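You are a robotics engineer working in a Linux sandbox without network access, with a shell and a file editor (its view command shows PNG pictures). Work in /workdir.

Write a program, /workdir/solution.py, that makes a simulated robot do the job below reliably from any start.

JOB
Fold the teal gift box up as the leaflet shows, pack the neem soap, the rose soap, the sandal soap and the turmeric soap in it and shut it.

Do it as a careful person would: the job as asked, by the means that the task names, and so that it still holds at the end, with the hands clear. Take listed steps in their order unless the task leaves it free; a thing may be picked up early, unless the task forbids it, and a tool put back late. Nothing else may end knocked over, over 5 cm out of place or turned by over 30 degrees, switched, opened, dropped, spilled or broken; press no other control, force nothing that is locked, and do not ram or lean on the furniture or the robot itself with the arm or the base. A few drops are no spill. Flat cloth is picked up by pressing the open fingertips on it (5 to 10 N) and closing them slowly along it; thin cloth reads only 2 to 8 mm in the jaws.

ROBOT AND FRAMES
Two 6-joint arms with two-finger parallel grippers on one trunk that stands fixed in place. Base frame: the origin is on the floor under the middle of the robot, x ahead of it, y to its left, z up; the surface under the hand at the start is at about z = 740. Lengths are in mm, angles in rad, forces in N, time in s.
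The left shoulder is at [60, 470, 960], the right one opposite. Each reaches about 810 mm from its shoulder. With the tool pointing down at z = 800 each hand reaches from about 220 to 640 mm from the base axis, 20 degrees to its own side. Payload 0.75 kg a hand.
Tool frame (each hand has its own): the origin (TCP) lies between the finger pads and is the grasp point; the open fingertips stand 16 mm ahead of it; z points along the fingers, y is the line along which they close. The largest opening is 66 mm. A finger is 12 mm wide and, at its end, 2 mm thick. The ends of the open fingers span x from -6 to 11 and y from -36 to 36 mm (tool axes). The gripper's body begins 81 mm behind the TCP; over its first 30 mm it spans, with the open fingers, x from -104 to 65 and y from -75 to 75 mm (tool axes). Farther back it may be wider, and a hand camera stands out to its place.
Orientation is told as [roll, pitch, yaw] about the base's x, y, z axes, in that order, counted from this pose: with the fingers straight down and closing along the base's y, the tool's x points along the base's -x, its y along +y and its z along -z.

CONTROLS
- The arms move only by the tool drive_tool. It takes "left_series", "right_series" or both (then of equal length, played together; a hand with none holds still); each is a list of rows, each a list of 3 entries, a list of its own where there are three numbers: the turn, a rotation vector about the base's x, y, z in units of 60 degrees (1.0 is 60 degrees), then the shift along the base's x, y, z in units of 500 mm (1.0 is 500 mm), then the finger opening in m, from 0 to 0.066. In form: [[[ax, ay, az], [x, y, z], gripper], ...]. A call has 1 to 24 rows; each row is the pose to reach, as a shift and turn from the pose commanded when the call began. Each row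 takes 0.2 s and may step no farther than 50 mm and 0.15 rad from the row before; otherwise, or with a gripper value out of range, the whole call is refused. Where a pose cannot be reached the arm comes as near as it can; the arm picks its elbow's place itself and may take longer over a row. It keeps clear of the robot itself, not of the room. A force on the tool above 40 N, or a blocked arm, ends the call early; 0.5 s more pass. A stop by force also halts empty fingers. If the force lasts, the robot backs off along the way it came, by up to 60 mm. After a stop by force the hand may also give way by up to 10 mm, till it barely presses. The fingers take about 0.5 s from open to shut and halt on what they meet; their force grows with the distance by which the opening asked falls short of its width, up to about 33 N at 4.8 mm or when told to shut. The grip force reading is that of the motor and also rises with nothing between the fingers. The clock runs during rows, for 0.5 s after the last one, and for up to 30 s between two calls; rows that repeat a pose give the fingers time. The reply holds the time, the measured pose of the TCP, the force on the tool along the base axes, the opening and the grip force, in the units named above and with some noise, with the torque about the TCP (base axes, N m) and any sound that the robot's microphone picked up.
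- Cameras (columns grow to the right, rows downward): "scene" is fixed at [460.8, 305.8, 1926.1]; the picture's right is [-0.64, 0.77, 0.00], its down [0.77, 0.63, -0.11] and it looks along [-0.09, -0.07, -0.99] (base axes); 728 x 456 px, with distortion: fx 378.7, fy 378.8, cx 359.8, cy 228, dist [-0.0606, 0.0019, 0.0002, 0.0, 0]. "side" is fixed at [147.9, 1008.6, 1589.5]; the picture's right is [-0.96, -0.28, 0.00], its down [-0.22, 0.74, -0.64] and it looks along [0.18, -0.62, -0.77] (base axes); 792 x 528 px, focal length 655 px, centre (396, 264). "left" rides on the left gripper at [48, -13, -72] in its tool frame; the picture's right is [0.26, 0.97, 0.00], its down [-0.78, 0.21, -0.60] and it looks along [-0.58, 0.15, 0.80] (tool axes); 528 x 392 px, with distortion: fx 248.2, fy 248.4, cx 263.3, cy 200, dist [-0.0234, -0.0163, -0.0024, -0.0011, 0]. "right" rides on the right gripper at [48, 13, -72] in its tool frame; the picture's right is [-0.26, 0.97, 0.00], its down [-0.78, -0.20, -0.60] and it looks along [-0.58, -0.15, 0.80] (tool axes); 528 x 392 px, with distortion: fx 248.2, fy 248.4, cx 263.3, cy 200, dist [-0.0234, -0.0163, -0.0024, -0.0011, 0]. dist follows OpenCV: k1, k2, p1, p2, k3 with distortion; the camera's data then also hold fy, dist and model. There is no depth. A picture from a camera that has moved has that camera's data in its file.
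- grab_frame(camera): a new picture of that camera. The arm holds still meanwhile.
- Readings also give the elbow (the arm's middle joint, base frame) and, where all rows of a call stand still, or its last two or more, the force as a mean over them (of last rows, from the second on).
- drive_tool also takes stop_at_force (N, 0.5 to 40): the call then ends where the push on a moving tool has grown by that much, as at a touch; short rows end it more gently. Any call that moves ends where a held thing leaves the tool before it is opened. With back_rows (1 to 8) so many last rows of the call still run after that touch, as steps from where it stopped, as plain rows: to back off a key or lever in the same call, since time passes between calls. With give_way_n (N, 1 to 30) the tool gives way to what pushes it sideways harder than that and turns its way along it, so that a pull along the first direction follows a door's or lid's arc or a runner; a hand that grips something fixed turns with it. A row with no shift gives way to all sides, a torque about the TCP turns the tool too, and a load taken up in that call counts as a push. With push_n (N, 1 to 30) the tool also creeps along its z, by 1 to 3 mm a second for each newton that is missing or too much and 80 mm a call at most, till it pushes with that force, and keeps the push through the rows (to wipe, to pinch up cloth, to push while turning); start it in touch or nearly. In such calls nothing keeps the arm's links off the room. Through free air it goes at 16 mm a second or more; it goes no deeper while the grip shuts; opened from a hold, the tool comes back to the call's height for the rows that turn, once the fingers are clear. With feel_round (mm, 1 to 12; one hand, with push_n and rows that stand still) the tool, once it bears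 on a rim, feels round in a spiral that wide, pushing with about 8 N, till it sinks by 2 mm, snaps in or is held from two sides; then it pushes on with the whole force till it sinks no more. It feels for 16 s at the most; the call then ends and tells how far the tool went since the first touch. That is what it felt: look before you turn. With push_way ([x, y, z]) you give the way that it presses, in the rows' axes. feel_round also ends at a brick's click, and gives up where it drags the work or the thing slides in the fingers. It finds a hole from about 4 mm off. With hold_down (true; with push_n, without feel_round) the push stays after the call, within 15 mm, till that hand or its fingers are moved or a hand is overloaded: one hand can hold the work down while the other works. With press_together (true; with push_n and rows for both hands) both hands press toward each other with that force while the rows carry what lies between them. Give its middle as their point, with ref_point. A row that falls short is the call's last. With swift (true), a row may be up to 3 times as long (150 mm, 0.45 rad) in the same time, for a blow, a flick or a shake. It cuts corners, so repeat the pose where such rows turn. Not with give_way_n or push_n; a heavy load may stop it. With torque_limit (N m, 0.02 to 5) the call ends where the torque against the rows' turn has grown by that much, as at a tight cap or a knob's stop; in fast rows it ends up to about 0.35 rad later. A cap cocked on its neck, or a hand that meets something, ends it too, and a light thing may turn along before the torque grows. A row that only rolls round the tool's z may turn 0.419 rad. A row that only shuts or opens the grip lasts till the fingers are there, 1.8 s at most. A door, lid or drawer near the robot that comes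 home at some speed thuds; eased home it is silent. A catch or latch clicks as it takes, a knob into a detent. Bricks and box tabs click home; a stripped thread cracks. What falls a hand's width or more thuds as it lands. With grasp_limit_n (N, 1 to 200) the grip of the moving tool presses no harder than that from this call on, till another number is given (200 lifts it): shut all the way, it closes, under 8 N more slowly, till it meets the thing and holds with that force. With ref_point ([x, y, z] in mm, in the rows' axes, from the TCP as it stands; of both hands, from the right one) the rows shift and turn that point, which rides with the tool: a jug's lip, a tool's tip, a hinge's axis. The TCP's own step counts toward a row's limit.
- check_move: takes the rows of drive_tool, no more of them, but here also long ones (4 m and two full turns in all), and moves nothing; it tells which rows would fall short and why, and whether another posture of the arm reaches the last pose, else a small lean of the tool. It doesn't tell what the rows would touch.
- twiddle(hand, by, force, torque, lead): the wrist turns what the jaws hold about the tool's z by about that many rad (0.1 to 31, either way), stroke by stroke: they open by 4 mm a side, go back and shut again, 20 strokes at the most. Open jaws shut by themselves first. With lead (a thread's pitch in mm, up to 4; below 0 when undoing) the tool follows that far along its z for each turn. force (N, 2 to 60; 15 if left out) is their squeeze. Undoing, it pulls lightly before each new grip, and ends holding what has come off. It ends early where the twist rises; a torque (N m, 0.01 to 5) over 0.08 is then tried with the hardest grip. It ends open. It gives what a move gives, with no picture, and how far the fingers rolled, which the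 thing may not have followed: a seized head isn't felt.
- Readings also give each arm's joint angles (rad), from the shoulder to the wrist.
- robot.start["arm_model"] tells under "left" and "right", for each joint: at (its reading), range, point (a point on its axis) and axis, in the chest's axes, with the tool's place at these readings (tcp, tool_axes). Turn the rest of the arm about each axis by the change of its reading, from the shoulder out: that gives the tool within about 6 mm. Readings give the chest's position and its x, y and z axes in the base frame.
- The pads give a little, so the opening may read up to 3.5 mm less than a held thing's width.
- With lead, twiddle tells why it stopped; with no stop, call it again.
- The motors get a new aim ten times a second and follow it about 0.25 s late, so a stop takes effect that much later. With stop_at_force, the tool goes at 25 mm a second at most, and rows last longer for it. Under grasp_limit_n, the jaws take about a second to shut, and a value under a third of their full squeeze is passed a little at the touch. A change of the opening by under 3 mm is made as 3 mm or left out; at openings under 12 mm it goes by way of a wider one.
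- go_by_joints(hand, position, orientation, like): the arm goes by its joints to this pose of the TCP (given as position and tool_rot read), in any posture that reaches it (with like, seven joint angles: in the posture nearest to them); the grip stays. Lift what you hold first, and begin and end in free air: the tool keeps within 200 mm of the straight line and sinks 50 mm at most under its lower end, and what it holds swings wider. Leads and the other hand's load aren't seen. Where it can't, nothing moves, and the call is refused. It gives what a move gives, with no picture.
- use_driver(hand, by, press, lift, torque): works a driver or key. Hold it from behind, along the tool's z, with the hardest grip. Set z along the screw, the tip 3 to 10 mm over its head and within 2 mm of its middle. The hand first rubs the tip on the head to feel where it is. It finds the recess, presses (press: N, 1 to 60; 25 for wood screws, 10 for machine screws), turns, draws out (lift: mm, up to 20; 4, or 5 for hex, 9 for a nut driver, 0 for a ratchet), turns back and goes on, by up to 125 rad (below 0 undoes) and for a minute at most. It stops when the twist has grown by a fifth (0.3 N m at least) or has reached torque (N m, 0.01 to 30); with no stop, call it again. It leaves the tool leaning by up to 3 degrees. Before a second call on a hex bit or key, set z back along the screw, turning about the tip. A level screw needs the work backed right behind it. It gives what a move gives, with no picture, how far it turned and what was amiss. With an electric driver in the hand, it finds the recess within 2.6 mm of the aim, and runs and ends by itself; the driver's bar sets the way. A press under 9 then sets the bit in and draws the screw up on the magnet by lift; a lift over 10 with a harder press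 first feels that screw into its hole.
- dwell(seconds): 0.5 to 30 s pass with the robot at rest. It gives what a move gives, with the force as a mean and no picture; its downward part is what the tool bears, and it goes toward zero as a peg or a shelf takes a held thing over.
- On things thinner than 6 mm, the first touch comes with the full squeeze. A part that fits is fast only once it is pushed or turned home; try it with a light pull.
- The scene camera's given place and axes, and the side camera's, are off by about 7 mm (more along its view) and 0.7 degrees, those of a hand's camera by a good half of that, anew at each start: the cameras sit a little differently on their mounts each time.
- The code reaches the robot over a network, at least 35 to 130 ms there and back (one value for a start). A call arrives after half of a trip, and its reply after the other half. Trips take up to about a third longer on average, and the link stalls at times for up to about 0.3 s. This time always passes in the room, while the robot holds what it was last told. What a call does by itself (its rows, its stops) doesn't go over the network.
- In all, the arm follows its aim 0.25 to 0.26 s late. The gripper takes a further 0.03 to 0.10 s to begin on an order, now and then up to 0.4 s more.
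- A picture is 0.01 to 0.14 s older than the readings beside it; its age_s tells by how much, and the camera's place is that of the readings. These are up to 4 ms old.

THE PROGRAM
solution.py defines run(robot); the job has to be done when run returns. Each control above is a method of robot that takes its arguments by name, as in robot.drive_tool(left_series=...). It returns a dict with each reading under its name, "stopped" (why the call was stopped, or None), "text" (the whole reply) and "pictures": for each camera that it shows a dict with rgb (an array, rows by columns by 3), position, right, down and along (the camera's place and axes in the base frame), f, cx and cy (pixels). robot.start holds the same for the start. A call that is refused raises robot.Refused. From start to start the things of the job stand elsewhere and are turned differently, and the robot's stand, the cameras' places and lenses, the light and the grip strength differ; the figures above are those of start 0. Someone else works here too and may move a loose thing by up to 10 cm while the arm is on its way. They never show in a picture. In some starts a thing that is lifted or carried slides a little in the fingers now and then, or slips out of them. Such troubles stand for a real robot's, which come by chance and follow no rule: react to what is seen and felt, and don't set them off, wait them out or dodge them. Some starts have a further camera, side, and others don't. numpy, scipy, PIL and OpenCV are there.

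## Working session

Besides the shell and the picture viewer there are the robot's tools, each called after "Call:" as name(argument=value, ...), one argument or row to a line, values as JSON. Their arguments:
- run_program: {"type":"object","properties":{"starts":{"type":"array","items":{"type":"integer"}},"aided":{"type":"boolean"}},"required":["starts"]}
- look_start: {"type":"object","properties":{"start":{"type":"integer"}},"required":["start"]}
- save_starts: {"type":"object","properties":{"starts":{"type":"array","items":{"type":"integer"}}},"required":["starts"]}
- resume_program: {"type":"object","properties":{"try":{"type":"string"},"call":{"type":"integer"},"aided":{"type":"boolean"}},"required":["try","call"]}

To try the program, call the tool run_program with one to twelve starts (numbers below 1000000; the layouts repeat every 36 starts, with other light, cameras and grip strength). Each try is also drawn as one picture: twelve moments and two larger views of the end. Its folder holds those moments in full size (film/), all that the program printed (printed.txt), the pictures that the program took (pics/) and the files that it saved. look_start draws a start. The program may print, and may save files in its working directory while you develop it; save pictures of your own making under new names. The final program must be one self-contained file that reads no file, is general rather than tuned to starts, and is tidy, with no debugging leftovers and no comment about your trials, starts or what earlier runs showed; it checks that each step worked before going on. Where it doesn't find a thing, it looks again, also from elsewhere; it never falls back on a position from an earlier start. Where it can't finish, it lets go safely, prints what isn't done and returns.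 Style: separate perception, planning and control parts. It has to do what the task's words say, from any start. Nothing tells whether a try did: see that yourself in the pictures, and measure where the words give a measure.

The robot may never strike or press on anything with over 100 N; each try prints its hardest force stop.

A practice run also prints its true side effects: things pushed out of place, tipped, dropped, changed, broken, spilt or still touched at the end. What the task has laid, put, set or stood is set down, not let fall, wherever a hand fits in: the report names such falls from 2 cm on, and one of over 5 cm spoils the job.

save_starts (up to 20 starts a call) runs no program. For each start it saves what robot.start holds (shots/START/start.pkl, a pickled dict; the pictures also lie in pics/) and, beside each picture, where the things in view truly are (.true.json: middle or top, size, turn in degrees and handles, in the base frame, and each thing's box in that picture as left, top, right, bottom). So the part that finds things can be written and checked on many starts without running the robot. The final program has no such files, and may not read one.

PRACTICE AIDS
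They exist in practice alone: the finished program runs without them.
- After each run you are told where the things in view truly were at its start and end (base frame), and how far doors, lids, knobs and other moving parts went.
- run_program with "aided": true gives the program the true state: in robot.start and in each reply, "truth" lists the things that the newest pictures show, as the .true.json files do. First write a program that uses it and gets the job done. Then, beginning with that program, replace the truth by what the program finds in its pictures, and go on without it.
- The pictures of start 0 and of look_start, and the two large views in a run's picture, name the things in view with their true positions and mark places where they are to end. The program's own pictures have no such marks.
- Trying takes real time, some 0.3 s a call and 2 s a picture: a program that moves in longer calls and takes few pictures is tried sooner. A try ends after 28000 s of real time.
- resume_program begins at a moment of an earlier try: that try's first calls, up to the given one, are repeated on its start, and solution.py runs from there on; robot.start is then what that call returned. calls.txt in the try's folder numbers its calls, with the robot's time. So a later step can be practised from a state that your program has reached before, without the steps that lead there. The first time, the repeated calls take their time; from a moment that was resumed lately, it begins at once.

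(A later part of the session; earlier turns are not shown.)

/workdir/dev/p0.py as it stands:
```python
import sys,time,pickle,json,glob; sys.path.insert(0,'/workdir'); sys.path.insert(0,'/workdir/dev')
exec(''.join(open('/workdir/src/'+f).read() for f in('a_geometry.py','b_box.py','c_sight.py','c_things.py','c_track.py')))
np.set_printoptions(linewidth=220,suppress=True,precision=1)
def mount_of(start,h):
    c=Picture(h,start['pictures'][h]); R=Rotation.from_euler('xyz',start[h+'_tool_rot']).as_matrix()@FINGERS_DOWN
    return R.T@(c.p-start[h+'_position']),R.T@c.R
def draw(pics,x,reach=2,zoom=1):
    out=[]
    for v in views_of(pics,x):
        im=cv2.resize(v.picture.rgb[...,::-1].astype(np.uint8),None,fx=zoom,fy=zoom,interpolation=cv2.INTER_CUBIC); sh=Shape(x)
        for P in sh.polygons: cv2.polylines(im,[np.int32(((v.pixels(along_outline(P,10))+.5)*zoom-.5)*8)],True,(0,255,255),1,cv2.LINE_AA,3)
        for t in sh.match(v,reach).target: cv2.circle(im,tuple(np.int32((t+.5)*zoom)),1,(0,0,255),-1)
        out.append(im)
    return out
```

```bash
cd /workdir; cat src/c_things.py src/c_track.py src/b_box.py
```

```text
# ---- The tray, the soaps and the room

def find_tray(views):
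    """The pose of the tray, which is less red than the table and has a bright rim; and how well it shows."""
    rim = along_outline(rectangle(*TRAY[:2] - 5), 14)
    outward = np.sign(rim) * (np.abs(rim) > TRAY / 2 - 3) * (1, 1, 0)
    rim, outward = (points[np.abs(outward).sum(1) == 1] for points in (rim, outward))

    def score(poses):
        total = 0
        for view in views:
            def at(layer, out, height):
                return view.read(layer, view.pixels(place(poses, rim + outward * out + UP * height)))

            picture = view.picture
            plain = at(picture.is_plain, 10, 0) * at(picture.is_plain, -10, TRAY_FLOOR)
            step = at(picture.tint[..., 0], 10, 0) - at(picture.tint[..., 0], -10, TRAY_FLOOR)
            total += (np.clip(step / 0.015, -1, 1) * plain).mean(1)
        return total / len(views)

    poses = block(np.arange(290, 740, 14), np.arange(-500, 60, 14), np.arange(0, 180, 10))
    for spacing in (4, 1.5, 0):
        scores = np.concatenate([score(part) for part in np.array_split(poses, len(poses) // 5000 + 1)])
        poses = poses[np.argmax(scores)] + block(*[np.arange(-3, 4)] * 3) * spacing * vec(1, 1, 0.6)
    return poses[0], scores.max()


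# In the order of packing: each soap's hue, as a direction in the plane of tints, and the breadth of that.
SOAP_HUES = {'neem soap': (140, 25), 'rose soap': (-35, 30), 'sandal soap': (35, 20), 'turmeric soap': (76, 18)}
LABEL = 43.0


def soap_colour(picture, name):
    hue, breadth = SOAP_HUES[name]
    red, yellow = np.moveaxis(picture.tint, -1, 0)
    near = np.abs(np.degrees(np.arctan2(yellow, red)) - hue) < breadth
    return np.clip((np.hypot(red, yellow) - 0.04) / 0.05, 0, 1) * near * (picture.light > 25)


def find_soap(views, name, floor):
    """The pose of a soap that lies so high over the table, and the share of its colour that shows."""
    colours = [soap_colour(view.picture, name) for view in views]
    evidence = [colour - 0.35 for colour in colours]
    solid = np.r_[rectangle(*SOAP[:2], floor), rectangle(*SOAP[:2], floor + SOAP[2])]
    label = rectangle(LABEL, SOAP[1], floor + SOAP[2])

    def coloured(pose, layers):
        return vec(*(view.sum_over(layer, place(pose, solid)) - view.sum_over(layer, place(pose, label))
                     for view, layer in zip(views, layers)))

    def score(pose):
        return coloured(pose, evidence).sum()

    def best_of(starts):
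        return max((climb(score, start, np.diag([8.0, 8, 8]), 4) for start in starts), key=lambda result: result[1])[0]

    above = sum(from_above(view, colour, floor + SOAP[2]) for view, colour in zip(views, colours))
    above = cv2.GaussianBlur(above, (0, 0), 30 / CELL) * (GRID[..., 0] > PLATFORM_FRONT)
    middle = GRID[np.unravel_index(np.argmax(above), above.shape)][:2]
    tries = [np.r_[middle + turn(UP, yaw)[:2, 0] * along, yaw] for yaw in range(0, 180, 15) for along in (-25, 0, 25)]
    pose = best_of(sorted(tries, key=score)[-4:])
    lengthwise = turn(UP, pose[2]) @ X * (SOAP[0] + LABEL) / 2   # one coloured end may have been taken for the other
    pose = best_of([pose, pose + lengthwise, pose - lengthwise])
    return pose, coloured(pose, colours) / (coloured(pose, [np.ones_like(colour) for colour in colours]) + 5)


class Room:
    """The near and the right edge of the table, and the leaflet's stand, as seen from above."""

    def __init__(self, view):
        picture, xs, ys = view.picture, GRID[:, 0, 0], GRID[0, :, 1]
        seen = from_above(view, np.ones_like(picture.light)) > 0.99
        yellow = from_above(view, np.where(picture.is_teal, 30, picture.yellow.clip(0, 60)))

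        def edge(places, strip, axis, before):
            profile = (yellow * seen * strip).sum(axis) / ((seen * strip).sum(axis) + 1e-3)
            enough = (seen * strip).sum(axis) > 8
            rise = (profile[3:] - profile[:-3]) * enough[:-3] * (places[3:] < before)
            return places[np.argmax(rise) + 2] if rise.max() > 0.2 * np.median(profile[enough]) else places[enough][0]

        self.near = edge(xs, (ys > -250) & (ys < 500), 1, 330)
        self.right = edge(ys, ((xs > 260) & (xs < 620))[:, None], 0, -150)
        paper = (from_above(view, picture.is_white) > 0.5) & (xs > 340)[:, None] & (ys > 200)
        paper = cv2.morphologyEx(np.uint8(paper), cv2.MORPH_OPEN, np.ones((3, 3)))
        free = np.ones(seen.shape, np.uint8)
        for patch in patches(paper, 3000)[:1]:
            cv2.fillConvexPoly(free, cv2.convexHull(np.int32(cells(patch)[:, ::-1])), 0)
        self.from_stand = cv2.distanceTransform(free, cv2.DIST_L2, 5).clip(0, 100) * CELL

    def off_stand(self, points):
        return self.from_stand[tuple(np.moveaxis(cells(points), -1, 0))]

    def on_table(self, points):
        return np.minimum(points[..., 0] - self.near, points[..., 1] - self.right)


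# ---- Keeping track

CAMERAS = ('scene', 'left', 'right')
CAMERA_SPREAD = np.r_[8, 8, 8, 10, 10, 10, [4, 4, 4, 5, 5, 5, 15, 8, 8, 50, 50, 50, 3, 3, 3, 4, 4] * 2]
AIMING_STEPS = np.concatenate([UNKNOWNS[ERRORS['scene']][3:] * 8] + [UNKNOWNS[ERRORS[side]][9:12] * 40 for side in SHOULDER])
SWEEPS = {name: np.arange(-50 if name.endswith('ear') else 0, 111, 10) for name in CREASES}   # where creases are looked for


class Box:
    def __init__(self):
        self.pose, self.angles = vec(350, 150, 0), dict.fromkeys(CREASES, 0.0)

    def middle(self):
        edges = footprint(self.angles)
        return place(self.pose, (edges.min(0) + edges.max(0)) / 2)


def tool_axes(readings, side):
    return Rotation.from_euler('xyz', readings[side + '_tool_rot']).as_matrix() @ FINGERS_DOWN


def merit(fit):
    return fit.agreeing - fit.contradicted


def is_sound(fit):
    return fit.agreeing > 40 and fit.contradicted < 0.5 * fit.agreeing


class Eyes:
    """Takes the pictures, and keeps what they tell of the box and of the cameras' errors."""

    def __init__(self, robot):
        self.robot, self.box, self.errors, self.mounts = robot, Box(), np.zeros(len(CAMERA_SPREAD)), {}
        self.worked = set()   # the creases that may no longer be flat
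        for side in SHOULDER:
            camera, tool = Picture(side, robot.start['pictures'][side]), tool_axes(robot.start, side)
            self.mounts[side] = tool.T @ (camera.p - robot.start[side + '_position']), tool.T @ camera.R

    def shoot(self, *cameras):
        return [Picture(camera, self.robot.grab_frame(camera=camera)['pictures'][camera], self.mounts.get(camera))
                for camera in cameras]

    def unknowns(self, angles=()):
        return np.r_[self.box.pose, list({**self.box.angles, **dict(angles)}.values()), self.errors]

    def views(self, pictures):
        return views_of(pictures, self.unknowns())

    def flaws(self, side):
        return Flaws(side, self.unknowns()[ERRORS[side]][6:])

    def adopt(self, fit):
        """Takes a fit over if it agrees with the pictures."""
        if is_sound(fit):
            self.box.pose, self.box.angles = fit.x[POSE].copy(), dict(zip(CREASES, fit.x[ANGLES]))
            self.errors = fit.x[ANGLES.stop:]
        return is_sound(fit)

    def calibrate(self, pictures, search=False):
        """Finds the flat blank and, from its outline, how far the cameras and the joints' readings are off."""
        def refine(x):
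            x = climb(lambda x: likeness(views_of(pictures, x), x), x, np.r_[POSE_STEPS / 2, AIMING_STEPS], 2)[0]
            spread = np.r_[50, 50, 10, np.zeros(len(CREASES)), CAMERA_SPREAD]
            return fit_edges(pictures, x, x * (np.arange(len(x)) < ANGLES.stop), spread, (16, 12, 8, 5, 3, 2, 2))

        starts = search_table(self.views(pictures), self.unknowns()) if search else [self.unknowns()]
        return self.adopt(max(map(refine, starts), key=merit))

    def locate(self, pictures, guesses):
        """Finds the box, whose angles are likely to be as before but for one of the guesses."""
        views = self.views(pictures)
        loose = [name for name in CREASES if any(name in guess for guess in guesses)]
        steps = np.r_[POSE_STEPS / 4, UNKNOWNS[[ANGLE[name] for name in loose]] * 8]
        freedom = np.array([name in loose for name in CREASES])
        self.worked |= set(loose)

        def score(expected, x):
            change = np.abs(x - expected)[ANGLES]
            return likeness(views, x) - np.where(freedom, 0.8 * change, np.minimum(6 * change, 120 + 0.5 * change)).sum()

        def refine(starts):
            rough = [climb(partial(score, x), x, POSE_STEPS / 2, 2)[0] for x in starts]
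            expected, (x, _) = max(((x, climb(partial(score, x), x, steps * 2, 2)) for x in rough), key=lambda pair: pair[1][1])
            for name in sorted(filter(self.worked.__contains__, SWEEPS), key=lambda name: name not in loose):
                x = max([x, *(x + UNKNOWNS[ANGLE[name]] * (angle - x[ANGLE[name]]) for angle in SWEEPS[name])],
                        key=partial(score, expected))
            changed = np.abs(x - expected)[ANGLES] > 0
            x = climb(partial(score, expected), x, np.r_[POSE_STEPS / 8, UNKNOWNS[ANGLES][changed | freedom] * 5], 1)[0]
            return fit_edges(pictures, x, x, np.r_[20, 20, 5, 2 + 4 * (changed | freedom), 0 * self.errors], (5, 3, 2, 2))

        starts = [self.unknowns(guess) for guess in guesses]
        return self.adopt(refine(starts)) or self.adopt(refine([x for start in starts for x in search_table(views, start)]))

    def box_is_in_place(self, pictures):
        x = self.unknowns()
        score = partial(likeness, self.views(pictures))
        best, value = climb(score, x, POSE_STEPS / 2, 2)
        return np.abs((best - x)[POSE] / (9, 9, 4)).max() < 1 or value < score(x) + 60


# ======================================================================================
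# The box: u (x) points from the base to the lid, v (y) to the left, z up from the table
# ======================================================================================

CARD = 2.8
Panel = namedtuple('Panel', 'parent hinge outward outline')   # as it lies in the flat blank


def cut_blank():
    def flat(points):
        return np.array([[u, v, CARD / 2] for u, v in points])

    def both_halves(points):
        return flat(points + [(u, -v) for u, v in reversed(points)])

    def across(parent, u, half):
        return Panel(parent, vec(u, 0, CARD / 2), X * np.sign(u), both_halves(half))

    panels = {
        'base': Panel(None, None, None, both_halves([(-66.5, 101.5), (66.4, 101.5)])),
        'front wall': across('base', -66.5, [(-66.5, 101.5), (-115.2, 101.5)]),
        'wall top': across('front wall', -115.2, [(-115.2, 99.3), (-121.7, 99.3)]),
        'inner wall': across('wall top', -121.7, [(-121.7, 99.3), (-167, 96.5), (-167, 73), (-170.2, 71),
                                                  (-170.2, 41), (-167, 39)]),
        'back wall': across('base', 66.4, [(66.4, 101.5), (114.4, 101.5)]),
        'lid': across('back wall', 114.4, [(114.4, 97.2), (237.5, 97.2)]),
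        'flap': across('lid', 237.5, [(237.5, 92), (276.5, 81)]),
    }
    for name, s in (('left', 1), ('right', -1)):
        def beside(parent, hinge, outward, points):
            return Panel(parent, vec(hinge[0], s * hinge[1], CARD / 2), outward, flat([(u, s * v) for u, v in points]))

        panels[name + ' side'] = beside('base', (0, 101.5), s * Y,
                                        [(-63.5, 101.5), (-63.5, 149.7), (63, 149.7), (63, 101.5)])
        panels[name + ' front ear'] = beside(name + ' side', (-63.5, 126), -X,
                                             [(-63.5, 104.5), (-122, 104.5), (-122, 138), (-104, 148), (-63.5, 148)])
        panels[name + ' back ear'] = beside(name + ' side', (63, 126), X,
                                            [(63, 104.5), (118, 104.5), (118, 138), (100, 148), (63, 148)])
        panels[name + ' wing'] = beside('lid', (188, 97.2), s * Y, [(120.5, 97.2), (125, 112.5), (140, 126),
                                                                    (163, 137.5), (214, 137.5), (229.5, 97.2)])
    return panels


PANELS = cut_blank()
CREASES = [name for name in PANELS if name != 'base']
SOAP = vec(70, 40, 21)
TRAY, TRAY_FLOOR = vec(190, 220, 14), 4.0


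def panel_frames(angles):
    """For each panel, (R, t) that take its points from the flat blank to their folded place."""
    frames = {'base': (np.eye(3), np.zeros(3))}
    for name in CREASES:
        panel = PANELS[name]
        R, t = frames[panel.parent]
        fold = turn(np.cross(panel.outward, UP), angles[name])
        frames[name] = R @ fold, t + R @ (panel.hinge - fold @ panel.hinge)
    return frames


def footprint(angles):
    """Points along the edges of all panels."""
    return np.concatenate([along_outline(PANELS[name].outline, 40) @ R.T + t
                           for name, (R, t) in panel_frames(angles).items()])


def depth(name):
    """How far a panel reaches from its crease."""
    panel = PANELS[name]
    return 45.3 if name == 'inner wall' else ((panel.outline - panel.hinge) @ panel.outward).max()
```

```bash
cd /workdir; for s in 3 14 27 19 33 10; do echo "== $s"; awk '/prise|bend/ {printf "%s %s %s%s%s | ", $1,$2,$3,$4,$5} /slack/ {printf "slack %s ", $2} /widths/ {printf "%s %s %s ", $2,$3,$4} /touch/ {t=$0} / look / {if (p) {print ""}; } /prise|bend/ {p=1} / look / { if (p) {for(i=1;i<=NF;i++) if ($i ~ /^(ls|rs|wt|rw|lw|f)=/ ) printf "      %s", $i; printf "\n"}; p=0}' runs/085_start$s/log.txt | paste - - | awk '{$1=$1};1' | cut -c1-130 | head -34; done
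```

```text
== 3
prise left [-35.102.]1 | slack 1.0 52.0/54 g0.1 F25 ls=18(18)
bend left [-35.102.]1 | 48.6/51 g0.1 F26 ls=34(32)
bend left [-35.102.]1 | 13.6/12 g6.9 F23 ls=79(81)
prise right [-35.-102.] | slack -1.0 49.0/52 g0.1 F28 blocked in prisestoppedin | rs=4(4)
prise right [-35.-102.] | slack 0.7 53.0/54 g0.1 F23 rs=33(32)
bend right [-35.-102.] | 11.9/12 g0.0 F22 rs=77(78)
prise right [-115.15.]1 | slack 0.1 54.4/54 g5.2 F25 wt=18(21)
bend right [-115.15.]1 | 52.0/53 g0.2 F23 wt=33(36)
bend right [-115.15.]1 | 27.2/28 g0.1 F24 wt=55(60)
prise left [176.-97.]1 | slack 0.1 43.5/45 g0.0 F21 wt=65(88) rw=2(2)
prise left [176.-97.]1 | slack 0.7 44.9/46 g0.1 F24 wt=63(88) rw=34(34)
bend left [176.-97.]1 | 11.6/13 g0.1 F19 wt=63(88) rw=94(91)
prise left [200.97.]1 | slack -2.0 43.5/43 g4.0 F29 wt=65(88) lw=32(33)
bend left [200.97.]1 | 45.6/48 g0.1 F26 wt=62(88) lw=53(52)
prise left [238.40.]1 | slack -1.7 40.8/42 g0.0 F27 wt=62(88) f=2(0)
prise left [238.40.]1 | slack -1.0 40.5/43 g0.2 F25 wt=62(88) f=3(0)
prise left [238.40.]1 | slack 0.7 42.8/45 g0.0 F26 wt=61(88) f=3(0)
prise left [238.40.]1 | slack 0.0 42.8/44 g0.0 F22 wt=61(88) f=3(0)
prise left [238.40.]1 | slack -1.0 39.8/43 g0.1 F27 wt=61(88) f=7(4)
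prise left [238.40.]1 | slack -1.0 41.5/43 g0.1 F23 wt=63(88) f=7(4)
prise left [238.40.]1 | slack 0.0 42.2/44 g0.0 F23 wt=65(88) f=7(4)
prise left [238.40.]1 | slack -0.7 41.5/43 g0.0 F26 wt=65(88) f=19(16)
bend left [238.40.]1 | 42.5/45 g0.0 F23 wt=64(88) f=45(44)
== 14
prise left [-35.102.]1 | slack -0.4 52.7/53 g0.1 F25 ls=30(31)
bend left [-35.102.]1 | 11.7/12 g2.1 F22 ls=84(79)
prise right [-35.-102.] | slack 1.2 54.1/54 g0.1 F25 rs=9(10)
prise right [-35.-102.] | slack 0.3 50.8/54 g0.1 F25 rs=25(23)
bend right [-35.-102.] | 46.9/48 g0.1 F19 rs=47(49)
bend right [-35.-102.] | 15.9/15 g3.3 F25 rs=80(81)
prise right [-115.15.]1 | slack 3.8 55.0/58 g0.0 F21 wt=3(3)
prise right [-115.15.]-1 | slack 1.3 55.9/55 g2.8 F26 wt=22(23)
bend right [-115.15.]-1 | 49.9/51 g0.0 F26 wt=35(39)
bend right [-115.15.]-1 | 26.7/29 g0.0 F21 wt=59(64)
prise left [200.-97.]1 | slack -0.3 42.6/45 g0.0 F22 wt=70(85) rw=-1
prise left [200.-97.]1 | slack 0.6 43.7/46 g0.0 F23 wt=70(85) rw=-1
prise left [176.-97.]1 | slack -1.7 41.4/44 g0.1 F21 rw=1(2)
prise left [176.-97.]1 | slack -1.7 43.9/44 g1.2 F22 rw=32(33)
bend left [176.-97.]1 | 12.9/13 g0.0 F14 rw=87(86)
prise left [200.97.]1 | slack -0.5 44.6/45 g0.0 F28 lw=33(34)
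bend left [200.97.]1 | 45.1/48 g0.0 F26 lw=55(54)
prise left [238.40.]1 | slack -0.6 40.0/43 g0.0 F22 f=7(6)
prise left [238.40.]1 | slack -1.3 42.1/43 g0.3 F24 f=33(31)
bend left [238.40.]1 | 46.0/48 g0.1 F21 f=54(53)
== 27
prise left [-35.102.]1 | slack -1.0 49.3/52 g0.0 F24 ls=17(17)
bend left [-35.102.]1 | 50.2/52 g0.1 F29 ls=42(42)
bend left [-35.102.]1 | 14.4/14 g3.0 F21 ls=79(80)
prise right [-35.-102.] | slack 1.2 50.8/54 g0.1 F26 rs=23(22)
bend right [-35.-102.] | 50.0/49 g4.2 F26 rs=42(43)
bend right [-35.-102.] | 14.2/13 g6.1 F23 rs=80(81)
prise right [-115.15.]1 | slack 1.8 56.9/56 g7.7 F31 wt=19(21)
bend right [-115.15.]1 | 50.4/53 g0.0 F24 wt=23(27)
bend right [-115.15.]1 | 48.2/51 g0.1 F25 wt=25(31)
bend right [-115.15.]1 | 47.3/51 g0.1 F22 wt=35(43)
bend right [-115.15.]1 | 27.0/28 g0.2 F20 wt=57(61)
prise left [200.-97.]1 | slack -1.2 41.2/44 g0.1 F24 wt=69(90) rw=3
prise left [200.-97.]1 | slack -0.5 44.2/45 g0.1 F22 wt=69(90) rw=35
bend left [200.-97.]1 | 11.8/13 g0.1 F18 wt=69(90) rw=90(91)
prise left [200.97.]1 | slack -2.5 43.3/43 g4.2 F28 lw=33(33)
bend left [200.97.]1 | 46.7/48 g0.0 F25 lw=53(52)
prise left [238.40.]1 | slack -0.4 44.2/44 g27.9 F31 f=33(32)
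bend left [238.40.]1 | 45.7/48 g0.0 F24 f=55(53)
== 19
prise left [-35.102.]1 | slack -0.4 51.0/53 g0.1 F24 ls=2(3)
prise left [-35.102.]1 | slack 1.3 53.0/54 g0.1 F26 ls=19(20)
bend left [-35.102.]1 | 48.0/51 g0.1 F26 ls=31(32)
bend left [-35.102.]1 | 11.0/12 g1.5 F29 ls=80(78)
prise right [-35.-102.] | slack -0.7 51.8/52 g0.0 F28 rs=5(7)
prise right [-35.-102.] | slack -0.2 50.0/53 g0.1 F27 rs=24(25)
bend right [-35.-102.] | 49.0/49 g3.5 F29 rs=42(44)
bend right [-35.-102.] | 13.5/14 g1.5 F21 rs=79(80)
prise right [-115.15.]1 | slack 1.4 56.0/55 g3.9 F30 wt=19(22)
bend right [-115.15.]1 | 49.0/52 g0.1 F21 wt=26(29)
bend right [-115.15.]1 | 25.2/26 g0.0 F21 wt=56(60)
prise left [200.-97.]1 | slack 1.7 45.8/47 g0.1 F24 wt=73(88) rw=-1
prise left [200.-97.]1 | slack -0.8 42.0/44 g0.0 F21 wt=72(88) rw=1
prise left [200.-97.]1 | slack 1.7 46.2/47 g0.1 F23 wt=71(88) rw=-0
prise left [200.-97.]1 | slack 1.2 45.0/46 g0.0 F22 wt=70(88) rw=1
prise left [200.-97.]1 | slack -0.3 42.5/45 g0.0 F21 wt=70(88) rw=2
prise left [200.-97.]1 | slack 1.9 45.8/47 g0.1 F21 wt=70(88) rw=2
prise left [200.-97.]1 | slack -0.3 42.5/45 g0.0 F21 wt=72(88) rw=1(2)
prise left [188.-97.]1 | slack 1.2 45.0/46 g0.0 F23 wt=73(88) rw=16(16)
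bend left [188.-97.]1 | 46.5/47 g0.0 F22 wt=72(88) rw=48(48)
bend left [176.-97.]1 | 13.8/15 g0.0 F17 wt=72(88) rw=90(90)
prise left [200.97.]1 | slack -3.3 43.0/42 g6.5 F32 wt=72(88) lw=34(33)
bend left [200.97.]1 | 46.2/49 g0.1 F29 wt=71(88) lw=52(50)
prise left [238.40.]1 | slack 0.0 42.0/44 g0.0 F26 wt=70(88) f=1(0)
prise left [238.40.]1 | slack 0.0 42.8/44 g0.2 F24 wt=72(88) f=0(0)
prise left [238.40.]1 | slack -2.0 41.0/42 g0.0 F23 wt=71(88) f=0(0)
prise left [238.40.]1 | slack 0.0 41.2/44 g0.1 F21 wt=69(88) f=1(0)
prise left [238.40.]1 | slack 1.2 43.5/45 g0.1 F30 wt=69(88) f=1(0)
prise left [238.40.]1 | slack -1.0 42.2/43 g0.0 F28 wt=68(88) f=2(1)
prise left [238.40.]1 | slack -0.5 41.2/44 g0.1 F23 wt=68(88) f=2(0)
prise left [238.40.]1 | slack -0.2 42.5/44 g0.0 F26 wt=65(88) f=2(0)
prise left [238.40.]1 | slack -1.5 41.2/42 g0.0 F22 wt=70(88) f=2(0)
prise left [238.40.]1 | slack -1.5 40.5/42 g0.1 F24 wt=69(88) f=1(0)
prise left [238.40.]1 | slack 0.0 43.5/44 g0.2 F27 wt=68(88) f=1(0)
== 33
prise left [-35.102.]1 | slack 0.4 53.3/54 g2.0 F27 ls=33(32)
bend left [-35.102.]1 | 11.7/12 g0.1 F9 ls=74(74)
bend left [-35.102.]1 | 20.2/19 g4.6 F20 ls=83(85)
prise right [-35.-102.] | slack 0.9 50.9/54 g0.1 F24 rs=10(9)
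prise right [-35.-102.] | slack 0.0 49.3/53 g0.1 F23 rs=29(29)
bend right [-35.-102.] | 12.5/12 g5.0 F24 rs=79(80)
prise right [-115.15.]1 | slack 0.8 55.7/55 g4.7 F30 wt=21(22)
bend right [-115.15.]-1 | blocked in bendstoppedin | wt=26(29)
bend right [-115.15.]1 | 46.2/49 g0.0 F29 wt=38(44)
bend right [-115.15.]1 | 28.0/29 g0.1 F21 wt=56(62)
prise left [200.-97.]1 | slack -1.1 40.3/44 g0.0 F20 wt=68(92) rw=0
prise left [200.-97.]1 | slack 0.0 43.8/45 g0.0 F22 wt=67(92) rw=3
prise left [200.-97.]1 | slack -0.8 40.6/44 g0.0 F21 wt=67(92) rw=26(26)
bend left [200.-97.]1 | 11.8/12 g0.1 F16 wt=67(92) rw=83(81)
bend left [200.-97.]1 | 13.8/15 g0.0 F15 wt=65(92) rw=91(90)
prise left [200.97.]1 | slack -1.9 43.8/43 g2.8 F26 wt=68(92) lw=33(33)
bend left [200.97.]1 | 44.5/48 g0.2 F25 wt=67(92) lw=54(53)
prise left [238.40.]1 | slack 0.5 40.6/44 g0.1 F23 wt=67(92) f=2(0)
prise left [238.40.]1 | slack -0.1 40.5/44 g0.0 F22 wt=67(92) f=3(0)
prise left [238.40.]1 | slack 0.0 40.6/44 g0.1 F22 wt=65(92) f=3(0)
prise left [238.40.]1 | slack 1.2 41.8/45 g0.1 F22 wt=63(92) f=2(0)
prise left [238.40.]1 | slack -0.3 41.9/44 g0.0 F28 wt=65(92) f=3(2)
prise left [238.40.]1 | slack -0.8 42.9/43 g0.7 F24 wt=66(92) f=35(31)
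bend left [238.40.]1 | 47.8/49 g0.1 F22 wt=66(92) f=53(50)
== 10
prise left [-35.102.]1 | slack -0.4 52.8/53 g2.9 F27 ls=31(32)
bend left [-35.102.]1 | 11.0/12 g0.1 F22 ls=79(78)
prise right [-35.-102.] | slack 0.8 53.5/54 g0.1 F25 rs=3(4)
prise right [-35.-102.] | slack 0.3 52.5/54 g0.1 F27 rs=35(34)
bend right [-35.-102.] | 12.8/12 g4.9 F23 rs=82(80)
prise right [-115.15.]1 | slack -7.8 45.5/46 g0.2 F24 wt=1(1)
prise right [-115.15.]1 | slack 0.7 55.8/54 g6.9 F24 wt=23(22)
bend right [-115.15.]1 | 51.2/51 g1.7 F26 wt=29(33)
bend right [-115.15.]1 | 25.5/26 g0.1 F21 wt=52(61)
```

```bash
cd /workdir; for r in runs/07[2-9]_start*; do echo "== $r: $(awk '/prise|bend/ && !/blocked/ {k=substr($1,1,1) substr($3,2,4); p=1} / look / { if (p) {o=""; for(i=1;i<=NF;i++) if ($i ~ /^(rw|lw|f)=/ && k ~ /^p(1[78]|2)/ ) o=o $i " "; if (o!="") printf "%s", o}; p=0}' $r/log.txt 2>/dev/null)"; done; head -c 600 runs/085_start19/calls.txt; sed -n 680,692p runs/085_start19/calls.txt | cut -c1-250
```

```text
== runs/072_start10: 
== runs/072_start19: 
== runs/072_start3: 
== runs/072_start33: 
== runs/072_start6: 
== runs/073_start1: 
== runs/073_start2: 
== runs/073_start5: 
== runs/074_start10: 
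== runs/075_start10: 
== runs/076_start10: 
== runs/077_start10: 
== runs/078_start10: 
== runs/079_start1: rw=8 rw=26(26) lw=19(20) f=18(17) 
== runs/079_start10: 
== runs/079_start19: 
== runs/079_start3: 
== runs/079_start33: 
== runs/079_start6: rw=25(25) lw=33(34) f=28(27) 
1 3.9 s drive_tool
2 8.3 s drive_tool
3 9.4 s dwell
4 9.5 s grab_frame
5 9.7 s grab_frame
6 9.8 s grab_frame
7 19.3 s drive_tool
8 20.4 s dwell
9 20.5 s grab_frame
10 23.4 s drive_tool
11 24.5 s dwell
12 24.6 s grab_frame
13 27.7 s drive_tool
14 28.8 s dwell
15 28.9 s grab_frame
16 30.5 s drive_tool
17 34.0 s drive_tool
18 35.1 s dwell
19 35.1 s grab_frame
20 35.3 s grab_frame
21 35.5 s grab_frame
22 56.2 s drive_tool
23 57.4 s drive_tool
24 58.2 s drive_tool
25 59.6 s drive_tool
26 63.5 s drive_tool
27 65.1 s drive_tool
28 68.7 s drive_tool
29 68.8 s grab_frame
30 69.0 s grab_frame
31 69.1 s 680 1340.8 s drive_tool
681 1341.6 s drive_tool
682 1343.2 s drive_tool
683 1345.0 s drive_tool
684 1349.3 s drive_tool
685 1353.9 s dwell
686 1355.3 s drive_tool
687 1358.1 s drive_tool
688 1361.5 s drive_tool
689 1361.6 s grab_frame
690 1361.8 s grab_frame
691 1362.0 s grab_frame
692 1366.3 s drive_tool
```

```bash
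cd /workdir; tail -32 runs/085_start33/log.txt | cut -c1-220; echo; tail -42 runs/085_start10/log.txt | cut -c1-220
```

```text
698 t1342 look [331  -9  85] e [-2.3  2.3 -0.2] 281/2  fw=82(89) wt=69(92) f=55(50) lfe=85(90) rfe=84(90) 1.0s
   neem soap [288. -28.  -4.] in box [-22.  42.] ('e', array([ 2., -3.,  1.]), 754.0, 0)
   rose soap [ 512. -170.    2.] in box [-145. -193.] ('e', array([3., 1., 2.]), 754.0, 0)
  pack_soap rose soap
   pinch 39.4 12.3
715 t1375 look [331  -9  85] e [-2.5  2.7 -0.2] 286/4  fw=82(89) wt=69(92) f=55(50) lfe=85(90) rfe=84(90) 0.9s
   rose soap [370. -33. 176.] in box [-20. -41.] ('e', array([ 4., -2.,  0.]), 753.0, 0)
   sandal soap [ 411. -257.  177.] in box [-240. -100.] ('e', array([ 4.,  1., -1.]), 754.0, 0)
  pack_soap sandal soap
   blocked in pack_soap the soap has been moved
  free_hands
723 t1391 look [331  -9  85] e [-2.5  2.8 -0.2] 302/4  fw=81(89) wt=73(92) f=56(50) lfe=85(90) rfe=84(90) 1.0s
   sandal soap [ 411. -257.  179.] in box [-240. -100.] ('e', array([4., 1., 1.]), 754.0, 0)
   sandal soap [ 411. -257.  179.] in box [-240. -100.] ('e', array([4., 1., 1.]), 754.0, 0)
  pack_soap sandal soap
   blocked in pack_soap the soap has been moved
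  free_hands
731 t1406 look [331  -9  85] e [-2.3  2.6 -0.2] 270/2  fw=81(89) wt=73(92) f=55(50) lfe=84(90) rfe=84(90) 0.8s
   sandal soap [ 411. -257.   -2.] in box [-240. -100.] ('e', array([ 4.,  1., -0.]), 754.0, 0)
   sandal soap [ 411. -257.   -2.] in box [-240. -100.] ('e', array([ 4.,  1., -0.]), 754.0, 0)
  pack_soap sandal soap
   blocked in pack_soap the soap has been moved
  free_hands
739 t1422 look [331  -9  85] e [-2.3  2.7 -0.2] 290/9  fw=81(89) wt=73(92) f=59(50) lfe=84(90) rfe=84(90) 0.9s
   sandal soap [ 411. -257.  178.] in box [-240. -100.] ('e', array([ 4.,  1., -0.]), 754.0, 0)
   sandal soap [ 411. -257.  178.] in box [-240. -100.] ('e', array([ 4.,  1., -0.]), 754.0, 0)
  pack_soap sandal soap
   blocked in pack_soap the soap has been moved
  free_hands
747 t1438 look [331  -9  85] e [-2.3  2.7 -0.2] 261/3  fw=81(89) wt=73(92) f=59(50) lfe=84(90) rfe=84(90) 0.9s
   sandal soap [ 411. -257.  177.] in box [-240. -100.] ('e', array([ 4.,  1., -1.]), 754.0, 0)
UNFINISHED the sandal soap is not in the box

   pinch 2.0 24.8
274 t571 look [340 -60  95] e [-3.   0.9 -0.4] 335/1  0.7s
  prise right [-115.   15.] 1
   touch right 0.6 err [0.8, 2.8, 0.5]
   slack -7.8
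   widths 45.5/46 g0.2 F24
288 t600 look [338 -49  95] e [-2.9  1.2 -0.4] 343/4  wt=1(1) 0.8s
  prise right [-115.   15.] 1
   touch right 0.6 err [-0.9, 0.2, 0.5]
   slack 0.7
   widths 55.8/54 g6.9 F24
302 t629 look [338 -48  96] e [-2.1  1.5 -0.3] 361/1  wt=23(22) 1.1s
  bend right [-115.   15.] 1
   touch right 0.7 err [1.8, 1.5, 0.5]
   widths 51.2/51 g1.7 F26
315 t657 look [337 -48  96] e [-2.4  1.2 -0.4] 350/2  wt=29(33) 0.8s
  bend right [-115.   15.] 1
   touch right 0.5 err [-0.7, 0.3, 0.5]
   widths 25.5/26 g0.1 F21
329 t688 look [340 -44  96] e [-1.9  1.7 -0.2] 344/9  wt=52(61) 0.9s
  roll_front
   touch left -1.2 err [0.3, -1.4, 0.5]
  raise_wall
   pinch 2.0 25.6
348 t724 look [341 -43  96] e [-1.7  0.7 -0.1] 176/3  fw=20(16) 0.7s
      355 L1692 r err [-4. -1. -4.] w 66.0/66 g 0.3 F [  4. -11.  -8.] | [-1. -2.  0.] fw=90 wt=56 lfe=102 lbe=86 rs=80 rfe=100 rbe=86
      359 L1693 r err [10. -2. 15.] w 51.0/29 g 23.8 F [13. -6. 17.] | [ 0. -2.  0.] fw=86 wt=87 iw=21 rs=91
      362 L1694 r err [ 2. -1. -1.] w 39.5/33 g 19.2 F [ 5. -3.  6.] | [-2. -1. -0.] wt=67 iw=70 lfe=89 rs=87 rfe=89
      365 L1696 r err [ 3.  1. -0.] w 38.0/0 g 21.4 F [ 22. -16.   0.] | [-2. -0. -1.] wt=62 iw=77
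373 t765 look [340 -45  95] e [-1.9  1.4  0.1] 338/15  fw=43(48) wt=65(59) iw=34(38) 1.6s
  carry [330. -90.  90.]
   pinch 2.0 25.1
386 t795 look [329 -89  90] e [-2.2  1.2 -0.3] 338/7  fw=42(47) wt=64(59) 0.8s
  roll_front
   touch left -0.8 err [0.8, -0.6, 0.5]
      398 L1692 r err [-4.  0. -5.] w 66.0/66 g 0.3 F [-1. -3.  1.] | [-3. -3.  0.] fw=93 wt=50 iw=35 lfe=114 rs=82 rfe=114
  !! 399 ['r'] stopped in row 24 (right hand): the force on the tool passed its limit [] [0 0 2]
   blocked in roll_front stopped in row 24 (right hand): the force on the t
  free_hands
  !! 404 ['l'] stopped in row 4 (left hand): the force on the tool passed its limit a [] [ 6 -8  1]
  !! 406 ['l'] stopped in row 4 (left hand): the force on the tool passed its limit a [] [ 7 -8  1]
UNFINISHED stopped in row 4 (left hand): the force on the tool passed its limit at 40 N (the readings are from after the stop) (hand on the other arm); the commanded pose is now the measured one
```

```bash
cd /workdir; ls runs/085_start10/pics | tail -32 | tr '\n' ' '; cat dev/recs.py | head -40; cat mont.py; for s in 3 14 27 19 33; do echo == $s; grep -A7 "raise_wall" runs/085_start$s/log.txt | grep -E "L169|look" | cut -c1-160; done
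```

```text
388_left.json 388_left.png 390_scene.json 390_scene.png 391_left.json 391_left.png 393_scene.json 393_scene.png 394_left.json 394_left.png 400_scene.json 400_scene.png 401_left.json 401_left.png 402_right.json 402_right.png 405_scene.json 405_scene.png 413_scene.json 413_scene.png 414_left.json 414_left.png 415_right.json 415_right.png 417_scene.json 417_scene.png 422_scene.json 422_scene.png 426_scene.json 426_scene.png 427_left.json 427_left.png exec(open('/workdir/dev/p0.py').read())
from PIL import Image
import functools,os
@functools.lru_cache(None)
def files(run):
    grabs=[int(l.split()[0]) for l in open(f'/workdir/runs/{run}/calls.txt') if 'grab_frame' in l]
    fs=sorted([f for f in glob.glob(f'/workdir/runs/{run}/pics/*.png') if '/000_' not in f],key=lambda f:int(os.path.basename(f).split('_')[0]))
    return dict(zip(grabs[::-1],fs[::-1])) if len(fs)<len(grabs) and not os.environ.get('FRONT') else dict(zip(grabs,fs))
def load_pic(run,n,cam,mounts):
    f=files(run)[n]; assert cam in f,(f,cam,n); d=json.load(open(f[:-4]+'.json')); d['rgb']=np.array(Image.open(f).convert('RGB'))
    p=Picture(cam,d,mounts.get(cam)); p.n=n; p.file=f; return p
def records(run): return pickle.load(open(f'/workdir/runs/{run}/records.pkl','rb'))
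import sys,cv2,numpy as np,os
# usage: mont.py out cols scale files...
out,cols,sc=sys.argv[1],int(sys.argv[2]),float(sys.argv[3]); fs=sys.argv[4:]
W,H=int(528*sc),int(392*sc); ims=[]
for f in fs:
    im=cv2.imread(f); k=min(W/im.shape[1],H/im.shape[0]); im=cv2.resize(im,None,fx=k,fy=k,interpolation=cv2.INTER_CUBIC if k>1 else cv2.INTER_AREA)
    c=np.zeros((H,W,3),np.uint8); c[:min(H,im.shape[0]),:min(W,im.shape[1])]=im[:H,:W]
    cv2.putText(c,os.path.basename(f)[:-4],(4,16),0,0.55,(0,255,255),2); ims.append(c)
while len(ims)%cols: ims.append(np.zeros((H,W,3),np.uint8))
cv2.imwrite(out,np.vstack([np.hstack(ims[i:i+cols]) for i in range(0,len(ims),cols)]))
== 3
341 t722 look [343 -54  96] e [-0.2  1.5 -0. ] 185/3  fw=23(21) 0.7s
      347 L1692 r err [-3. -1. -3.] w 66.0/66 g 0.0 F [ 3. -8. -7.] | [-2. -0.  0.] fw=89 wt=55 lfe=96 lbe=86 rs=79 rfe=100 rbe=84
      351 L1693 r err [12. -2. 18.] w 52.4/29 g 28.2 F [10. -4. 20.] | [-2. -0.  0.] fw=86 wt=78 iw=38 lfe=93 rs=92
      356 L1694 r err [ 1. -0. -2.] w 31.6/33 g 1.4 F [-4.  5. -3.] | [-2. -0. -1.] fw=88 wt=82 iw=73 lfe=90 rs=88 rfe=90
      359 L1696 r err [-2. -1.  4.] w 9.9/0 g 30.4 F [  9. -10.  -1.] | [-1. -0.  0.] fw=90 wt=71 iw=110
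367 t764 look [340 -53  96] e [-2.6  0.9 -0.2] 337/2  fw=87(90) wt=53(70) iw=98(108) ls=89(88) lfe=84(90) rs=88(88) rfe=81(90) 1.6s
== 14
348 t728 look [334 -63  96] e [-2.7  1.8 -0.3] 163/3  fw=19(21) wt=65 0.7s
      354 L1692 r err [-4.  0. -4.] w 66.0/66 g 0.1 F [ 2. -9. -4.] | [-2. -2.  0.] fw=89 wt=58 lfe=99 lbe=86 rs=81 rfe=98 rbe=85
      358 L1693 r err [ 6. -1.  5.] w 44.9/29 g 23.6 F [ 8. -3.  6.] | [-2. -2.  0.] fw=87 wt=68 iw=65 lfe=89 rs=87 rfe=89
      363 L1694 r err [2. 0. 1.] w 33.6/33 g 6.1 F [-8.  5.  5.] | [-2. -2.  0.] fw=89 wt=84 iw=68 rs=89
      366 L1696 r err [-4. -2.  1.] w 11.0/0 g 20.0 F [ 8. -9. -2.] | [-0. -4.  1.] fw=90 wt=71 iw=109
== 27
379 t769 look [341 -50  95] e [-1.6  1.8  0.2] 199/3  fw=12(8) 0.7s
391 t792 look [340 -40  95] e [-1.4  1.8  0.4] 370/4  fw=8(5) wt=61(61) iw=-4(1) 1.8s
409 t827 look [340 -40  95] e [-0.9  2.   0.4] 186/1  fw=22(20) 0.7s
      416 L1692 r err [-4.  0. -6.] w 66.0/66 g 0.1 F [  7. -12. -11.] | [-2. -1. -0.] fw=89 wt=57 lfe=98 lbe=86 rs=81 rfe=98 rbe=84
      420 L1693 r err [ 7. -1.  6.] w 44.0/29 g 26.8 F [11. -5.  3.] | [-1. -1.  0.] fw=86 wt=60 iw=76 lfe=89 rs=87 rfe=89
      425 L1694 r err [-1.  2. -2.] w 32.2/33 g 0.2 F [-2. -1. 10.] | [-1. -1. -0.] fw=88 wt=81
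      428 L1696 r err [-1. -2.  2.] w 10.6/0 g 28.0 F [ 9. -9.  1.] | [-0. -2.  0.] fw=90 wt=69 iw=111 rs=89
436 t868 look [340 -37  96] e [-1.4  1.7  0.2] 369/0  fw=85(89) wt=56(70) iw=106(105) ls=87 rs=88(88) rfe=84(90) 1.8s
== 19
370 t760 look [341 -37  96] e [ 0.   2.3 -0.1] 222/4  fw=13(12) 0.5s
382 t784 look [339 -30  96] e [0.2 1.9 0.1] 394/4  fw=8(6) wt=57(60) iw=1(1) 1.7s
399 t820 look [340 -30  96] e [0.3 3.  0.2] 217/8  fw=20(20) 0.7s
      406 L1692 r err [-4. -1. -5.] w 66.0/66 g 0.0 F [  6. -11.  -8.] | [-2. -0. -0.] fw=89 wt=54 lfe=99 lbe=87 rs=72 rfe=105 rbe=80
      410 L1693 r err [ 9. -2. 17.] w 51.2/29 g 27.3 F [12. -5. 18.] | [-2. -0. -0.] fw=84 wt=89 iw=14 lfe=103 rs=92 rfe=112
      413 L1694 r err [ 9. -3. 20.] w 49.5/33 g 28.1 F [-8. 12. 28.] | [-2. -0. -0.]
      416 L1696 r err [ 3.  0. -0.] w 49.5/0 g 28.4 F [17. -9. 16.] | [-2. -0. -0.] lfe=101 rfe=110
424 t859 look [340 -30  97] e [-0.8  2.2  0.5] 355/14  fw=38(46) wt=61(61) iw=4(-1) rs=81(81) 1.5s
== 33
351 t706 look [337 -34  96] e [-2.5  0.6 -0.5] 169/2  fw=20(19) 0.6s
      358 L1692 r err [-3. -2. -7.] w 65.9/66 g 0.4 F [  6. -11.  -8.] | [-1. -2.  0.] fw=89 wt=58 lfe=94 lbe=86 rs=80 rfe=100 rbe=84
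      362 L1693 r err [ 9. -3. 10.] w 49.8/29 g 18.5 F [16. -8. 12.] | [-1. -2.  0.] fw=84 wt=89 iw=23 lfe=92 rs=92 rfe=98
      365 L1694 r err [ 6. -3.  7.] w 46.7/33 g 21.6 F [ 8. -3. 18.] | [-1. -2.  0.] wt=85 iw=33 lfe=89 rfe=96
      368 L1696 r err [ 3.  1. -3.] w 45.4/0 g 21.7 F [ 26. -18.  -1.] | [-2. -2.  0.] wt=82 iw=39 rs=90 rfe=90
376 t743 look [337 -34  96] e [-2.4  0.8 -0.2] 251/38  fw=71(46) wt=29(62) iw=25(16) 1.7s
```

```bash
cd /workdir; for r in runs/07[239]_start*; do echo "== $r: $(awk '/prise|bend/ && !/blocked/ {k=substr($1,1,1); p=1} /widths/ {w=$2 " " $3} / look / { if (p && k=="b") {o=""; for(i=1;i<=NF;i++) if ($i ~ /^(ls|rs)=/ ) o=o $i " "; if (o!="") printf "[%s %s]", w, o}; p=0}' $r/log.txt 2>/dev/null)"; done; grep -n "L16\|L15\|L14" runs/079_start1/log.txt runs/079_start6/log.txt | head -20 | cut -c1-190; grep -A14 "raise_wall" runs/085_start19/log.txt | tail -8 | cut -c1-170;  grep -A16 "raise_wall" runs/085_start33/log.txt | tail -9 | cut -c1-170
```

```text
== runs/072_start10: [50.0 66.0 ls=41(42) ][14.2 66.0 ls=83(82) ]
== runs/072_start19: [47.5 66.0 ls=44(46) ][47.5 66.0 ls=77 ][47.5 66.0 ls=81(79) ][65.5 45.8 rs=34(35) ][65.5 12.5 rs=78(79) ][65.5 12.5 rs=83(83) ]
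== runs/072_start3: [9.5 66.0 ls=70(72) ][9.5 66.0 ls=78(81) ][13.9 66.0 ls=90(92) ][65.6 10.2 rs=70(73) ][65.6 15.6 rs=86(88) ]
== runs/072_start33: [50.4 65.9 ls=40(41) ][13.6 65.9 ls=83(81) ][65.9 53.3 rs=35(33) ][65.9 13.0 rs=79(80) ][65.9 14.9 rs=89(90) ]
== runs/072_start6: [9.9 66.0 ls=76(76) ][14.3 66.0 ls=92(91) ][66.0 10.9 rs=76(77) ][66.0 10.9 rs=80(82) ][66.0 15.6 rs=88(90) ]
== runs/073_start1: 
== runs/073_start2: 
== runs/073_start5: 
== runs/079_start1: [50.0 65.5 ls=42(43) ][14.3 65.5 ls=86(84) ][65.9 44.1 rs=67(69) ][65.9 19.9 rs=88(87) ]
== runs/079_start10: [49.2 66.0 ls=43(44) ][14.8 66.0 ls=83(83) ][66.0 48.0 rs=44(46) ][66.0 15.0 rs=84(84) ]
== runs/079_start19: [47.5 66.0 ls=45(47) ][47.5 66.0 ls=78 ][65.5 48.5 rs=43(45) ][65.5 11.5 rs=74(76) ][65.5 11.5 rs=77(79) ]
== runs/079_start3: [49.6 66.0 ls=46(45) ][15.3 66.0 ls=82(84) ][65.6 8.8 rs=75(77) ][65.6 19.4 rs=84(87) ]
== runs/079_start33: [50.2 65.9 ls=44(44) ][15.0 65.9 ls=85(85) ][65.9 48.3 rs=29(29) ][65.9 11.4 rs=76(78) ][65.9 19.4 rs=83(85) ]
== runs/079_start6: [10.2 66.0 ls=79(80) ][65.6 12.2 rs=81(83) ]
runs/079_start1/log.txt:104:      401 L1676 r err [-5. -0. -6.] w 65.9/66 g 0.2 F [  7. -12.  -9.] | [-2. -1. -0.] fw=90 wt=60 iw=5 lfe=96 lbe=86 rs=86 rfe=93 rbe=84
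runs/079_start1/log.txt:105:      407 L1677 r err [ 1. -3.  6.] w 29.4/29 g 3.5 F [ 11. -10.   4.] | [-2. -1. -0.] wt=98 iw=50 lfe=90 rs=91 rfe=90
runs/079_start1/log.txt:106:      410 L1678 r err [ 2. -1.  7.] w 33.4/33 g 2.9 F [ 2. -2. 10.] | [-1. -1. -0.] iw=52
runs/079_start1/log.txt:107:      413 L1680 r err [ 0.  1. -1.] w 23.3/0 g 21.0 F [ 12. -10.   0.] | [-1. -1. -0.] wt=81 iw=83 lfe=93 rfe=92
runs/079_start6/log.txt:90:      349 L1676 r err [-4. -2. -4.] w 66.0/66 g 0.1 F [  7. -13.  -8.] | [-2. -2. -0.] fw=88 wt=56 lfe=96 lbe=85 rs=80 rfe=96 rbe=85
runs/079_start6/log.txt:91:      353 L1677 r err [ 6. -1.  7.] w 44.9/29 g 25.3 F [10. -7.  6.] | [-2. -2. -0.] fw=85 wt=60 iw=71 lfe=89 rs=87 rfe=89
runs/079_start6/log.txt:92:      358 L1678 r err [ 1.  1. -1.] w 33.0/33 g 1.4 F [-4.  3. -0.] | [-1. -1. -0.] fw=89 wt=87 iw=68 rs=89
runs/079_start6/log.txt:93:      361 L1680 r err [-2. -1.  0.] w 15.0/0 g 18.6 F [  7. -10.   0.] | [-1. -2.  0.] fw=90 wt=70 iw=110
424 t859 look [340 -30  97] e [-0.8  2.2  0.5] 355/14  fw=38(46) wt=61(61) iw=4(-1) rs=81(81) 1.5s
  roll_front
   touch left -1.8 err [-0.7, -1.9, 0.5]
      437 L1692 r err [-4. -1. -3.] w 66.0/66 g 0.2 F [  6. -11.  -8.] | [-3. -0.  0.] fw=91 wt=55 iw=-1 rs=81 rfe=100
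      445 L1693 r err [ 2. -2.  5.] w 28.5/29 g 1.9 F [10. -8.  3.] | [-1. -1.  0.] wt=83 iw=71 lfe=92 rs=89 rfe=92
      448 L1694 r err [1. 0. 3.] w 31.8/33 g 1.8 F [-1.  2.  6.] | [-1. -1.  0.] fw=88 wt=86 lfe=90 rfe=90
      451 L1696 r err [-3. -1.  2.] w 10.0/0 g 31.7 F [-2. -1.  0.] | [-1. -1.  0.] fw=90 wt=70 iw=110
459 t915 look [339 -28  97] e [-0.1  2.3  0.3] 409/1  fw=85(90) wt=58(70) iw=110(108) ls=88 lfe=82(90) rs=89(88) rfe=82(90) 1.9s
  roll_front
   touch left -2.1 err [0.5, -0.5, 0.5]
  !! 387 ['r'] stopped in row 3 (right hand): the force on the tool passed its limit  [] [8 9 0]
   blocked in roll_front stopped in row 3 (right hand): the force on the to
  free_hands
396 t779 look [338 -34  96] e [-2.2  0.8 -0.5] 278/12  fw=27(31) wt=60(65) iw=24(18) 1.6s
  roll_front
   touch left -1.8 err [1.1, 1.0, 0.5]
      409 L1692 r err [-3. -2. -5.] w 65.9/66 g 0.1 F [  6. -12.  -8.] | [-2. -3.  1.] fw=90 wt=58 iw=17 lfe=94 rs=81 rfe=103
```

```bash
cd /workdir; cat > dev/pic.py <<'E'
import sys,glob,os,subprocess
# usage: pic.py RUN cols scale call call ... -> /tmp/m.png
run=sys.argv[1]
grabs=[int(l.split()[0]) for l in open(f'/workdir/runs/{run}/calls.txt') if 'grab_frame' in l]
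fs=sorted([f for f in glob.glob(f'/workdir/runs/{run}/pics/*.png') if '/000_' not in f],key=lambda f:int(os.path.basename(f).split('_')[0]))
m=dict(zip(grabs[::-1],fs[::-1])) if len(fs)<len(grabs) and not os.environ.get('FRONT') else dict(zip(grabs,fs))
sel=[m[min(m,key=lambda k:abs(k-int(c)))] for c in sys.argv[4:]]; print(sel)
subprocess.run(['python3','/workdir/mont.py','/tmp/m.png',sys.argv[2],sys.argv[3],*sel])
E
python3 dev/pic.py 085_start10 2 1.2 355 359 398 403
```

```text
['/workdir/runs/085_start10/pics/384_left.png', '/workdir/runs/085_start10/pics/388_left.png', '/workdir/runs/085_start10/pics/427_left.png', '/workdir/runs/085_start10/pics/427_left.png']
```

```bash
cd /workdir; cd runs/085_start10/pics; python3 /workdir/mont.py /tmp/m.png 2 1.4 384_left.png 388_left.png 394_left.png 427_left.png
```

```text
(no output)
```

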